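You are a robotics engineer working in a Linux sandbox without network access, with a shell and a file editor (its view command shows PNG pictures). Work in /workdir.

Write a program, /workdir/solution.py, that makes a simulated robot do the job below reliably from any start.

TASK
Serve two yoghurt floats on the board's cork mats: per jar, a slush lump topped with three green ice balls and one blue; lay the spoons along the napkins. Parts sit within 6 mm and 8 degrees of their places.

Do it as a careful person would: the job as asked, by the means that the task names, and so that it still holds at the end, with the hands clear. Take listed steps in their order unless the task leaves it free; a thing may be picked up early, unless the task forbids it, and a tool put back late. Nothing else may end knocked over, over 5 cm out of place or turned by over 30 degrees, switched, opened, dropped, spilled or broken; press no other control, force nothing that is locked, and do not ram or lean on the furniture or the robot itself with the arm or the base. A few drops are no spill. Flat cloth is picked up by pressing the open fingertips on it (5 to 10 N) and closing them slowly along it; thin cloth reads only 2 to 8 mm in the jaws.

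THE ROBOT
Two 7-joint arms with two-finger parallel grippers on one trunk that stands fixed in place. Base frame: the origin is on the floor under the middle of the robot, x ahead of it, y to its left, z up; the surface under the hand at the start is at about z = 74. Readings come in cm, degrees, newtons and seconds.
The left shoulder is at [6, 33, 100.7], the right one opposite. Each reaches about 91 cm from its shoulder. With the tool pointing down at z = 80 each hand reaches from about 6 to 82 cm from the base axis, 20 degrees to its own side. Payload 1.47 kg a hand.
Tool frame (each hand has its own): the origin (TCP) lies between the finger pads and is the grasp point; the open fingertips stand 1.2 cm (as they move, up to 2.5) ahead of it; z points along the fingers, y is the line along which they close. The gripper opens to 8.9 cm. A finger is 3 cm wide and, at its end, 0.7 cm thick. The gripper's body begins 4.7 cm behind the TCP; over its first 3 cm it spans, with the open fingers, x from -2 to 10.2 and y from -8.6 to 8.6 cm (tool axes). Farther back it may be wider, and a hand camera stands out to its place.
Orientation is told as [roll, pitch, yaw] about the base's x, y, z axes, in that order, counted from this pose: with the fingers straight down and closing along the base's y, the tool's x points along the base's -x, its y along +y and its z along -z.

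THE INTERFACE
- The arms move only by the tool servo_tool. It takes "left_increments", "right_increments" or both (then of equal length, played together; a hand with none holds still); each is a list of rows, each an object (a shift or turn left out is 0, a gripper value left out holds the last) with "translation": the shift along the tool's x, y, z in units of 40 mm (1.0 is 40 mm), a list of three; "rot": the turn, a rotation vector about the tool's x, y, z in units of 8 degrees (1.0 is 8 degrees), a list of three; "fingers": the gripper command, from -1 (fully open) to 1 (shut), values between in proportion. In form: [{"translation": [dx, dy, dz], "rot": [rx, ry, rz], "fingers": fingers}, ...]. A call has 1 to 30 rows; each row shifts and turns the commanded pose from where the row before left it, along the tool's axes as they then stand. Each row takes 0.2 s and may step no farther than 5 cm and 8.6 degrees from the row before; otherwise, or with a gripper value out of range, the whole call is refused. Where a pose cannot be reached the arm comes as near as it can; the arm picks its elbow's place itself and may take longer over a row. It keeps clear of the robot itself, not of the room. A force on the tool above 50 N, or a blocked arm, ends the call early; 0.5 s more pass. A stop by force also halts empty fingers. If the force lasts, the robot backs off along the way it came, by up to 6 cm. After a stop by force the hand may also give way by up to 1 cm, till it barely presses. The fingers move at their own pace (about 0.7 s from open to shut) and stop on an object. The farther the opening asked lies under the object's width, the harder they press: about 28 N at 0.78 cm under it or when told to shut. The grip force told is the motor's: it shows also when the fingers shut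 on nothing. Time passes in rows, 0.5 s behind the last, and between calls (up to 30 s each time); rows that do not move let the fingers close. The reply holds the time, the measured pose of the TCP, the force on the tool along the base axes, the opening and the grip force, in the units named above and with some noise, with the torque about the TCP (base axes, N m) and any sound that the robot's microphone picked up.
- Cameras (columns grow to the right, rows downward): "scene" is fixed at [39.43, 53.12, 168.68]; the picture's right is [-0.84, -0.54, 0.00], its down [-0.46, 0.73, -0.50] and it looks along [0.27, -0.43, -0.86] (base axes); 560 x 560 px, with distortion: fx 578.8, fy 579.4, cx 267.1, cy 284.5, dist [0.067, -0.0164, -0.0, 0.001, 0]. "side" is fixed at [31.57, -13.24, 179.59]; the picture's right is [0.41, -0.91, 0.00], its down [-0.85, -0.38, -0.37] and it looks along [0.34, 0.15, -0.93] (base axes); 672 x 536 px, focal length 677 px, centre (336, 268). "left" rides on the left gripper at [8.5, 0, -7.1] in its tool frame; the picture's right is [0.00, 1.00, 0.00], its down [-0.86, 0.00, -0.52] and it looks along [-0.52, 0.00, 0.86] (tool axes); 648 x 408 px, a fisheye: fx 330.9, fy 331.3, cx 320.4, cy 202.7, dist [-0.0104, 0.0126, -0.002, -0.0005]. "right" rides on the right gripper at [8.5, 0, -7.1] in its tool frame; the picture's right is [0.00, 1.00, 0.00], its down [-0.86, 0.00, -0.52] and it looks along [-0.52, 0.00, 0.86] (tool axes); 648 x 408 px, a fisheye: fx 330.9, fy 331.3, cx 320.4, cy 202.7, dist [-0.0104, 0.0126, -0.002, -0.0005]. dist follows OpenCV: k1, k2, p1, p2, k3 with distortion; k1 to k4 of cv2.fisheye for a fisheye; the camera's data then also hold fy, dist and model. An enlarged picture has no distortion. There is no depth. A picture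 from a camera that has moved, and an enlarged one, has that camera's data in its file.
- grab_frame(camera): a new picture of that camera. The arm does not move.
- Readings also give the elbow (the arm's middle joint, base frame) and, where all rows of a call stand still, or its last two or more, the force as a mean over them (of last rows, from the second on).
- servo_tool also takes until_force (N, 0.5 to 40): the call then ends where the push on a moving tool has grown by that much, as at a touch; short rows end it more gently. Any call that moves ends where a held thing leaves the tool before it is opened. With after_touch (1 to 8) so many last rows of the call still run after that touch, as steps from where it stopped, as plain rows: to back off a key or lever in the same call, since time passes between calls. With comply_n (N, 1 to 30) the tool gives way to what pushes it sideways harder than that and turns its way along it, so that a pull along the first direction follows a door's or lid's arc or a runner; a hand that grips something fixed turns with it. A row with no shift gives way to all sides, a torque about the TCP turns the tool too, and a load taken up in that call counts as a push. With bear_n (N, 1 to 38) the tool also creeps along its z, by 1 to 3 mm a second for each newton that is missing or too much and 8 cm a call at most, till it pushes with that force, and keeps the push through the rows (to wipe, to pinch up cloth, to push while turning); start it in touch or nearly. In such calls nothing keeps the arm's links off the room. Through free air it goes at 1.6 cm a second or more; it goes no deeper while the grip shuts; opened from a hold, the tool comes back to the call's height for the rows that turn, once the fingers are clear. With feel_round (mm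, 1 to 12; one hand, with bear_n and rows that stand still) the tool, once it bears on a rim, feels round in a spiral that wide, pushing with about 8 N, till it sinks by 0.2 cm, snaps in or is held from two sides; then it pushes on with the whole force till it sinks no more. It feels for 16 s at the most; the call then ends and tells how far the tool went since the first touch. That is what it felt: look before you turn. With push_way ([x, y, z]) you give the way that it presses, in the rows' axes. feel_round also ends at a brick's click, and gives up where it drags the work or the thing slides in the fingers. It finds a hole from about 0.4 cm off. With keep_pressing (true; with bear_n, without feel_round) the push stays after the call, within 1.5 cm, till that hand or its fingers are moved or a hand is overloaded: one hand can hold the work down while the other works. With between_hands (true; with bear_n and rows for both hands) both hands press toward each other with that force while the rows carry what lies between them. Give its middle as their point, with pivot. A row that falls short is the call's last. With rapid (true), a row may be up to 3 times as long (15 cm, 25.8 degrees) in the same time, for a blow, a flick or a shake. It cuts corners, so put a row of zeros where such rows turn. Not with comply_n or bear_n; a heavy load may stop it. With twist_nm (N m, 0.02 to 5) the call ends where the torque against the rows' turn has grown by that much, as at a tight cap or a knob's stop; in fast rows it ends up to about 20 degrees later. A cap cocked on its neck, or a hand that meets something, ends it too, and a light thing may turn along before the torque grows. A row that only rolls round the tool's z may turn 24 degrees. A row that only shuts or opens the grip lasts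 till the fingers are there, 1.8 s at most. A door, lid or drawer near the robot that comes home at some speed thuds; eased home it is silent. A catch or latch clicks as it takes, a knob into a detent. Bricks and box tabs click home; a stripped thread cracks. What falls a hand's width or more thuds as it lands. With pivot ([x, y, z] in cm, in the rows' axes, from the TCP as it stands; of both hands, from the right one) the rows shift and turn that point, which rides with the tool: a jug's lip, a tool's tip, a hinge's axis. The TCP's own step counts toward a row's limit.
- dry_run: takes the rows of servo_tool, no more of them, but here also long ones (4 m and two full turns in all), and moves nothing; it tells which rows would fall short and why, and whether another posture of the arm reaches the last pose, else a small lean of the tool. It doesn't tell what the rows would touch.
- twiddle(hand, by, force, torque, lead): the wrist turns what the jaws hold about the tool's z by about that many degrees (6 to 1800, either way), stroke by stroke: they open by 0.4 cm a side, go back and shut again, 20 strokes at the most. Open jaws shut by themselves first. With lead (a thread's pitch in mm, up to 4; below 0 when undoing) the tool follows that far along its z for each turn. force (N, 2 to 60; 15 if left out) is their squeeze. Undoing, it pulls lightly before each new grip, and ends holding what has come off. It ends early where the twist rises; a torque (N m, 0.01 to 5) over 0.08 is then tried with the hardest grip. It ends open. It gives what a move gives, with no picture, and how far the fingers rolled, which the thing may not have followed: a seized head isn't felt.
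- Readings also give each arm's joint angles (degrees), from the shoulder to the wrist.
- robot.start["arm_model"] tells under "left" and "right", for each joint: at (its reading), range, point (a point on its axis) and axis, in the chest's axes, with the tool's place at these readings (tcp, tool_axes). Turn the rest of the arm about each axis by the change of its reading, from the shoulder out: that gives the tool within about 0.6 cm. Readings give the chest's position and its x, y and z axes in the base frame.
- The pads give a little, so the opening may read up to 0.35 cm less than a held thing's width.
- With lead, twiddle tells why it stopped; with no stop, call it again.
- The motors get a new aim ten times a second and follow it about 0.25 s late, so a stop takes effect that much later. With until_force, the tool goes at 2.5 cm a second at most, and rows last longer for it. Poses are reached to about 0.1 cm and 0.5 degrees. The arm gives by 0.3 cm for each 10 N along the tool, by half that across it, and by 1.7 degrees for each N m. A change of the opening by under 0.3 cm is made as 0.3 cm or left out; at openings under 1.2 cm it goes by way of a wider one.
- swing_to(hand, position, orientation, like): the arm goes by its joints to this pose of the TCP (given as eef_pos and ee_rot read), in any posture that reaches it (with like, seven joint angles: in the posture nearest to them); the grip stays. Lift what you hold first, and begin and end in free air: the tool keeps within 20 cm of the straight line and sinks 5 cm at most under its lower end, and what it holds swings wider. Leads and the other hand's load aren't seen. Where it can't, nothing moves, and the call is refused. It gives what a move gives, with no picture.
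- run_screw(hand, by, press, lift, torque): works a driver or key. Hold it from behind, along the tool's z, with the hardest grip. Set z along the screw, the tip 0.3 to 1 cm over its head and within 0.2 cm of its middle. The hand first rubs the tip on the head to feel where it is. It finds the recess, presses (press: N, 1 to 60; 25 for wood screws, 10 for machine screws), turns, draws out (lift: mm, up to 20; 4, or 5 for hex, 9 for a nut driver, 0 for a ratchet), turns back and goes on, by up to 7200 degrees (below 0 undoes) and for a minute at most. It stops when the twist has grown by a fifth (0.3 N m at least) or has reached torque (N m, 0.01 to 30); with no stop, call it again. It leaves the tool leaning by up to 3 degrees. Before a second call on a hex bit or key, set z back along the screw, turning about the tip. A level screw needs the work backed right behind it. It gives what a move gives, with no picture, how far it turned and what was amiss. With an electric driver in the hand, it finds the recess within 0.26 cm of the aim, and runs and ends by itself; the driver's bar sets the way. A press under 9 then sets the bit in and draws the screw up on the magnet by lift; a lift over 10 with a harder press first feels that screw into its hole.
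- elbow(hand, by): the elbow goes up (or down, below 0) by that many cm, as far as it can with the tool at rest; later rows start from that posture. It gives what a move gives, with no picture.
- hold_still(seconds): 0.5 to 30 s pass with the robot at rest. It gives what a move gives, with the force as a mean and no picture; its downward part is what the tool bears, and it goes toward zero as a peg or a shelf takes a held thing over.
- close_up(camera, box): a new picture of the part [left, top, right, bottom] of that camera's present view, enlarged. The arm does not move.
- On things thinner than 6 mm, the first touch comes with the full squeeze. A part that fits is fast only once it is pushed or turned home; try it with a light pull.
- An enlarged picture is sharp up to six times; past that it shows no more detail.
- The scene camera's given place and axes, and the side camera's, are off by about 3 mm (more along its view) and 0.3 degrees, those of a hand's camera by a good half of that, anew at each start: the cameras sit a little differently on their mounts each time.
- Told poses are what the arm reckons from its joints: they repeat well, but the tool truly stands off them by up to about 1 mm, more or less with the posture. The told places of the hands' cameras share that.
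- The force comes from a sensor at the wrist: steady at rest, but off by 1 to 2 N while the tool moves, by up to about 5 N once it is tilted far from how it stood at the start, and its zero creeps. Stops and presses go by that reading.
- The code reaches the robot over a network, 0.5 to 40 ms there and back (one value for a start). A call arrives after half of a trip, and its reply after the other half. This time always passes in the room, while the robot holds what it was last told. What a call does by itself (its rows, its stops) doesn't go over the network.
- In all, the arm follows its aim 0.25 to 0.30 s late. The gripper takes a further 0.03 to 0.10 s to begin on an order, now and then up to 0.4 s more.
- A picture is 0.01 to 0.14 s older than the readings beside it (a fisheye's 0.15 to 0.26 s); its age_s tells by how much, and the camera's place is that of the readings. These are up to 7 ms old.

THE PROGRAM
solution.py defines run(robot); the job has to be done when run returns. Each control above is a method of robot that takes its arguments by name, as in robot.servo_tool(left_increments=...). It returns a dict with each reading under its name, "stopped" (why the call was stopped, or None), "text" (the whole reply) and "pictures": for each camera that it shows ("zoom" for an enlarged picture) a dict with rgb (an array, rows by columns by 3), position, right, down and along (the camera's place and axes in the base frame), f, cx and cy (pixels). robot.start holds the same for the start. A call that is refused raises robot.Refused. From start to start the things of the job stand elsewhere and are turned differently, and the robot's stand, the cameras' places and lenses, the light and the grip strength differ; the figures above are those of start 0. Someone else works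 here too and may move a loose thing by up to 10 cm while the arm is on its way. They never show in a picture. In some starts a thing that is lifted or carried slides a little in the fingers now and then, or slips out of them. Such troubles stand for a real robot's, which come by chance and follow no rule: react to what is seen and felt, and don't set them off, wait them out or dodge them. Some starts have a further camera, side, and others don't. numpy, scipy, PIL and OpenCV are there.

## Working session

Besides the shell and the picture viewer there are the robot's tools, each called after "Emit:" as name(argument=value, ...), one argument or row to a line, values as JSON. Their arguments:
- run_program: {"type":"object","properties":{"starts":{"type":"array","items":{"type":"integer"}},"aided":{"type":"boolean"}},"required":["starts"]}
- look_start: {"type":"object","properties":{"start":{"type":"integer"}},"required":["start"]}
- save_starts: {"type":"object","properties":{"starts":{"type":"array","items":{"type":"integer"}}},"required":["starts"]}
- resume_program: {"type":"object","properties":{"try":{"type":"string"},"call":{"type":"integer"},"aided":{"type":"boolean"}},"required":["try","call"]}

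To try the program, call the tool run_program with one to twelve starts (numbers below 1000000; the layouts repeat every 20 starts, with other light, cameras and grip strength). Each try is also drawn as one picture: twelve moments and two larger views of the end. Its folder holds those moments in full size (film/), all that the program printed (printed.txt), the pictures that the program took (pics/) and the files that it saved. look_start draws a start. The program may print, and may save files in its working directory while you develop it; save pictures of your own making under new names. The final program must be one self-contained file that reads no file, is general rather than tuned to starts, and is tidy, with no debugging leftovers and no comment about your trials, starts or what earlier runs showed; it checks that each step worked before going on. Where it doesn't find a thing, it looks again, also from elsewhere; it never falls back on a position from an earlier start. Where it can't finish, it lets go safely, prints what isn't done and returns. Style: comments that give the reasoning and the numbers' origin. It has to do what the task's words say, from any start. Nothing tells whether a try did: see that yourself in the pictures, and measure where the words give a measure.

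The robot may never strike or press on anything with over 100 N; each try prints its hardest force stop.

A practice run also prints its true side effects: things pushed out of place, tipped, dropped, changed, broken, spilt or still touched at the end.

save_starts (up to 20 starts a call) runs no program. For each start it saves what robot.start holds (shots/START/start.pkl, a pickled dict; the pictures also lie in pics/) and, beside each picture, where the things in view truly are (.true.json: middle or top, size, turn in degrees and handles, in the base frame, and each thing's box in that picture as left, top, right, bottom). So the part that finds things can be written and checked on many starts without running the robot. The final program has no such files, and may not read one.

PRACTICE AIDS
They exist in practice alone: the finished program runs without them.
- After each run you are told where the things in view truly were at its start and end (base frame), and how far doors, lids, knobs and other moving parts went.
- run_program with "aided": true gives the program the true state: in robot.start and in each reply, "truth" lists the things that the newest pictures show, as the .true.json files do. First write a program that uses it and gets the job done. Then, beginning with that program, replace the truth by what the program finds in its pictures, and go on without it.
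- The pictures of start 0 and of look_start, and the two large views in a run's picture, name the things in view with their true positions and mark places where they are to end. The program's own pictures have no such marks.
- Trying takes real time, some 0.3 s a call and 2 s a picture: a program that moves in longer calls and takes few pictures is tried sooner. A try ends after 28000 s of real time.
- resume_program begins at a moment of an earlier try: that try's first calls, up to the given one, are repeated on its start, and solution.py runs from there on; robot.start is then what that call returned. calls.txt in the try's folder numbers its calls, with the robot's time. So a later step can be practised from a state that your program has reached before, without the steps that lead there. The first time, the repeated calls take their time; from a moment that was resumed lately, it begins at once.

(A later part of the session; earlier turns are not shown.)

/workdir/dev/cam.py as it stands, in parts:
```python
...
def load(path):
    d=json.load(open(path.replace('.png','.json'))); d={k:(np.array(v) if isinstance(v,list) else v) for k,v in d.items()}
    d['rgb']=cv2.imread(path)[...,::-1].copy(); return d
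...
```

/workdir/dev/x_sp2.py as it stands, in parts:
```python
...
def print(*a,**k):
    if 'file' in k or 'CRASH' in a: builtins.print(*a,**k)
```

View /workdir/runs/094_start5216/film.png

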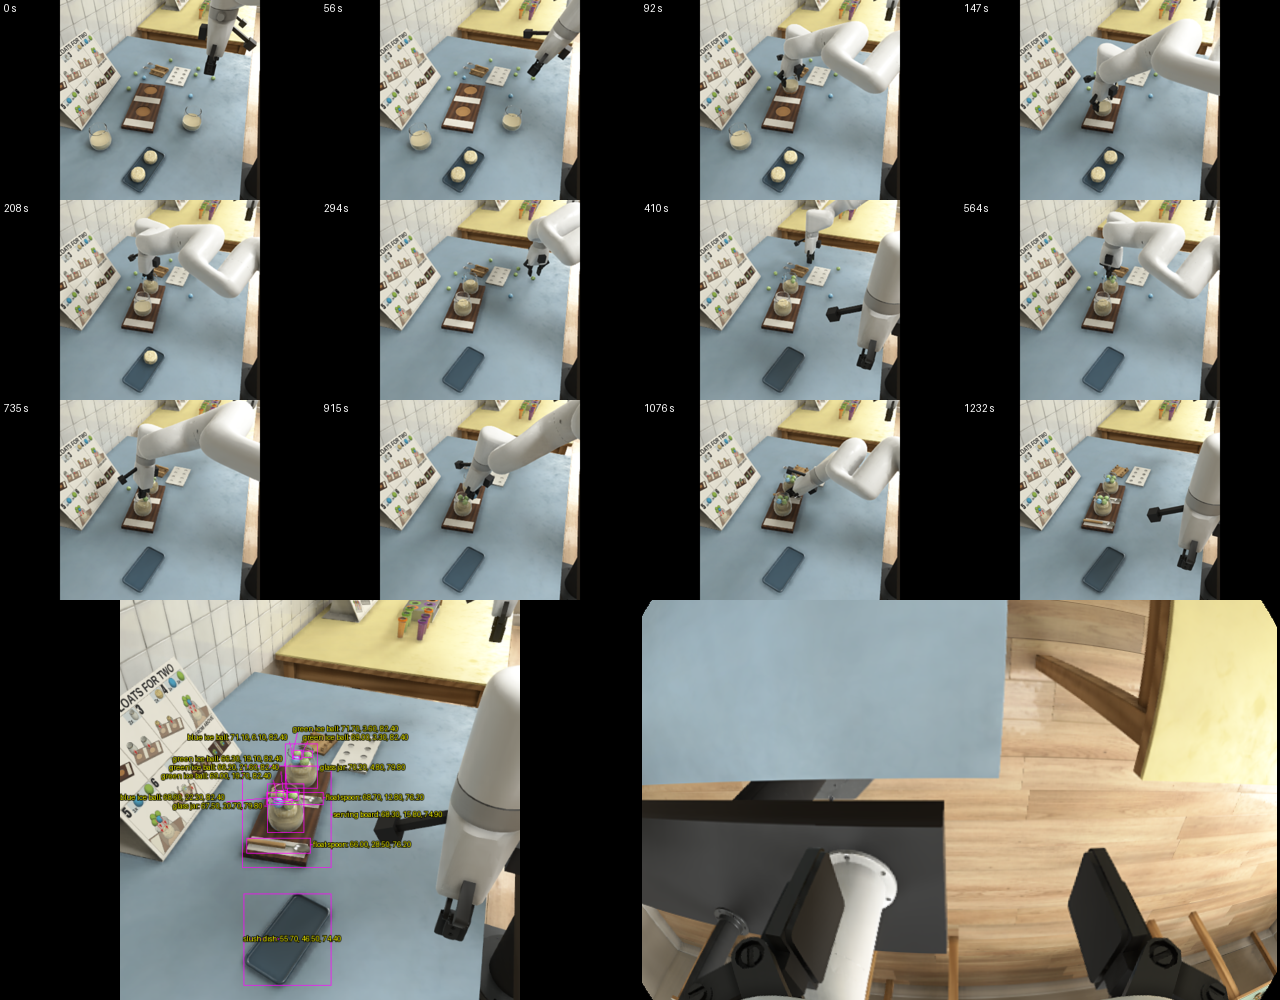

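```bash
cd /workdir; python3 - <<'EOF'
import glob,os,json,cv2,numpy as np
fs=sorted(glob.glob('runs/094_start5216/pics/*.png'),key=lambda f:int(os.path.basename(f).split('_')[0]))
ims=[]
for f in fs:
    k=int(os.path.basename(f).split('_')[0])
    if not 244<=k<=526: continue
    j=json.load(open(f[:-4]+'.json'))
    print(os.path.basename(f),np.round(j['position'],1))
    im=cv2.imread(f)[40:408,120:528];im=cv2.resize(im,(240,216),interpolation=cv2.INTER_AREA)
    cv2.putText(im,os.path.basename(f)[:-4],(3,14),0,.5,(0,0,255),1);ims.append(im)
N=7
while len(ims)%N: ims.append(ims[0]*0)
cv2.imwrite('/tmp/b.png',np.vstack([np.hstack(ims[i:i+N]) for i in range(0,len(ims),N)]))
EOF
grep -n "print(" solution.py
```

```text
244_left.png [70.4  4.7 98.6]
253_left.png [70.2  4.8 98.8]
266_left.png [70.1  4.9 98.7]
270_left.png [ 59.8 -20.   97.1]
274_left.png [ 59.7 -20.1  87.5]
282_left.png [70.1  4.8 98.8]
293_left.png [70.3  4.7 98.8]
306_left.png [70.2  4.7 98.7]
311_right.png [ 78.4 -28.1  97.3]
314_right.png [ 78.5 -28.1  87.6]
323_right.png [70.2  4.8 98.9]
333_left.png [70.2  4.6 98.8]
348_left.png [70.2  4.7 98.8]
367_left.png [70.2  4.9 98.8]
382_left.png [70.   4.7 98.8]
394_left.png [70.3  4.7 98.8]
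409_left.png [70.3  4.6 98.8]
422_left.png [70.1  4.8 98.7]
434_left.png [70.2  4.7 98.8]
447_left.png [70.1  4.6 98.8]
451_left.png [57.2 -2.4 97.1]
454_left.png [57.  -2.5 87.5]
463_left.png [70.3  4.8 98.7]
477_left.png [70.1  4.8 98.9]
492_left.png [70.1  4.8 98.8]
510_left.png [70.2  4.8 98.8]
514_left.png [ 56.  -28.9  99.3]
517_left.png [ 55.9 -28.8  89.8]
526_left.png [67.5 20.6 98.9]
2209:                print(f"Looking again: {trouble}.")
2218:        print("Not done: " + ", ".join(names) if names else "Both floats are served.")
```

View /tmp/b.png

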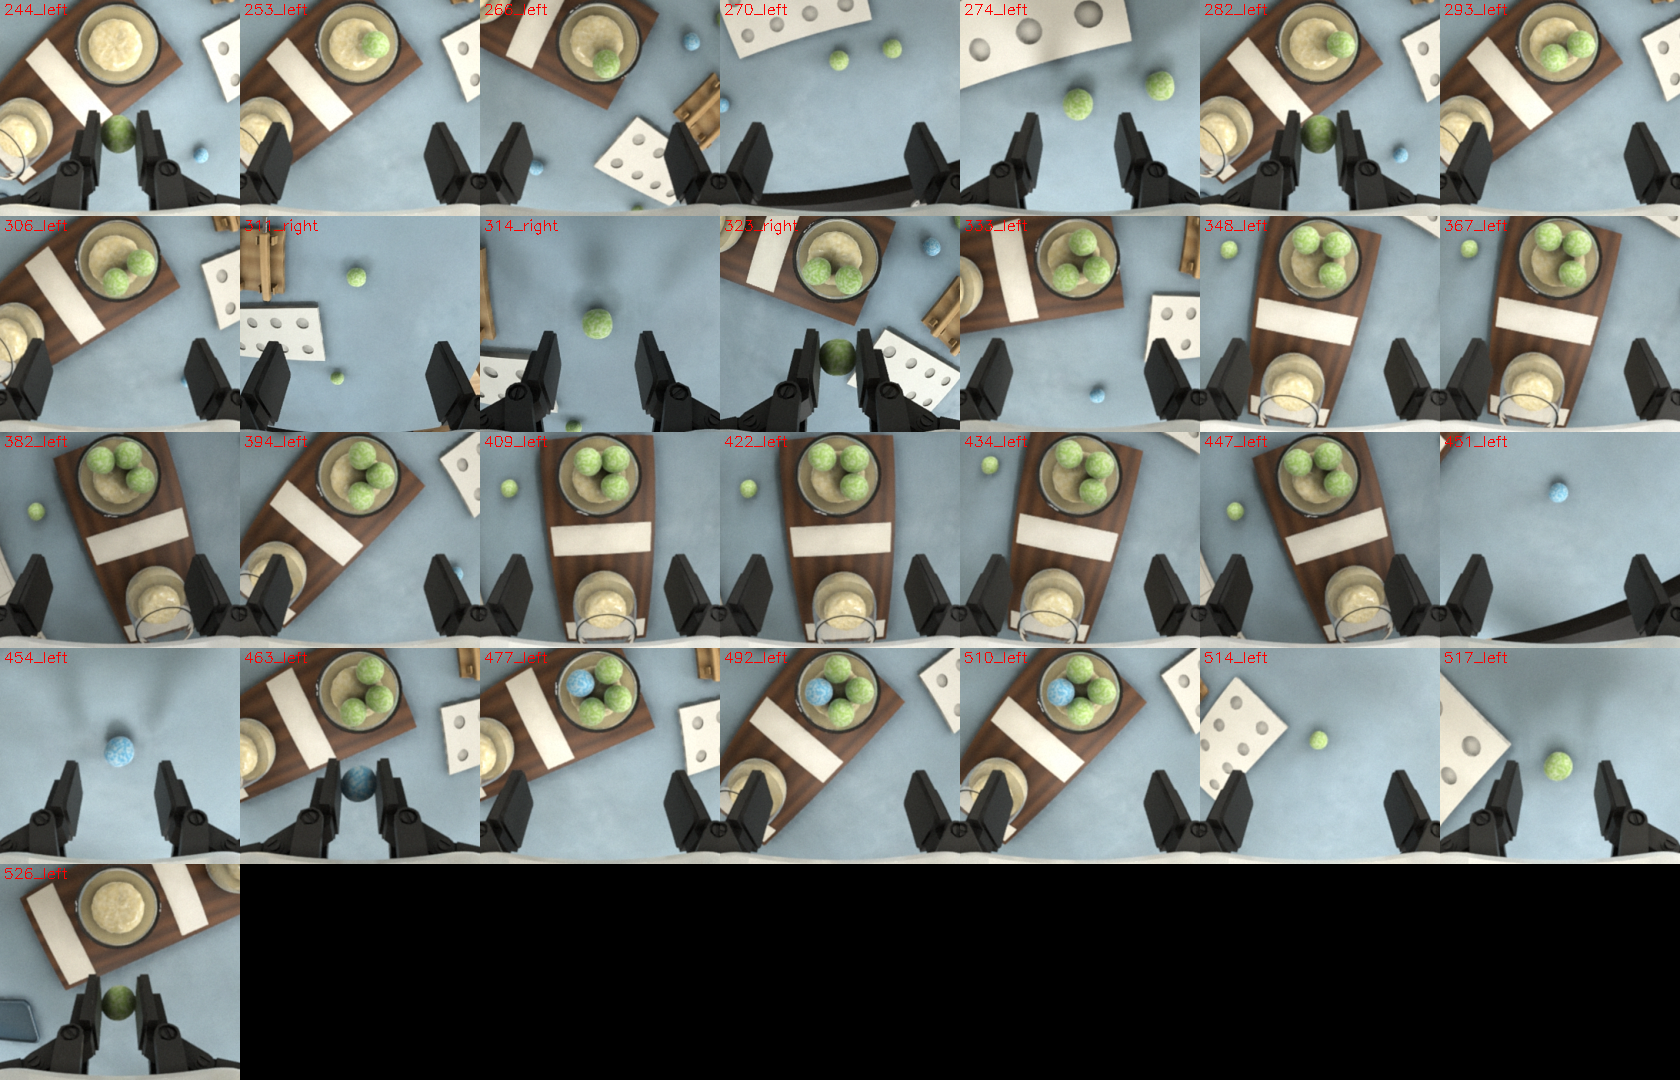

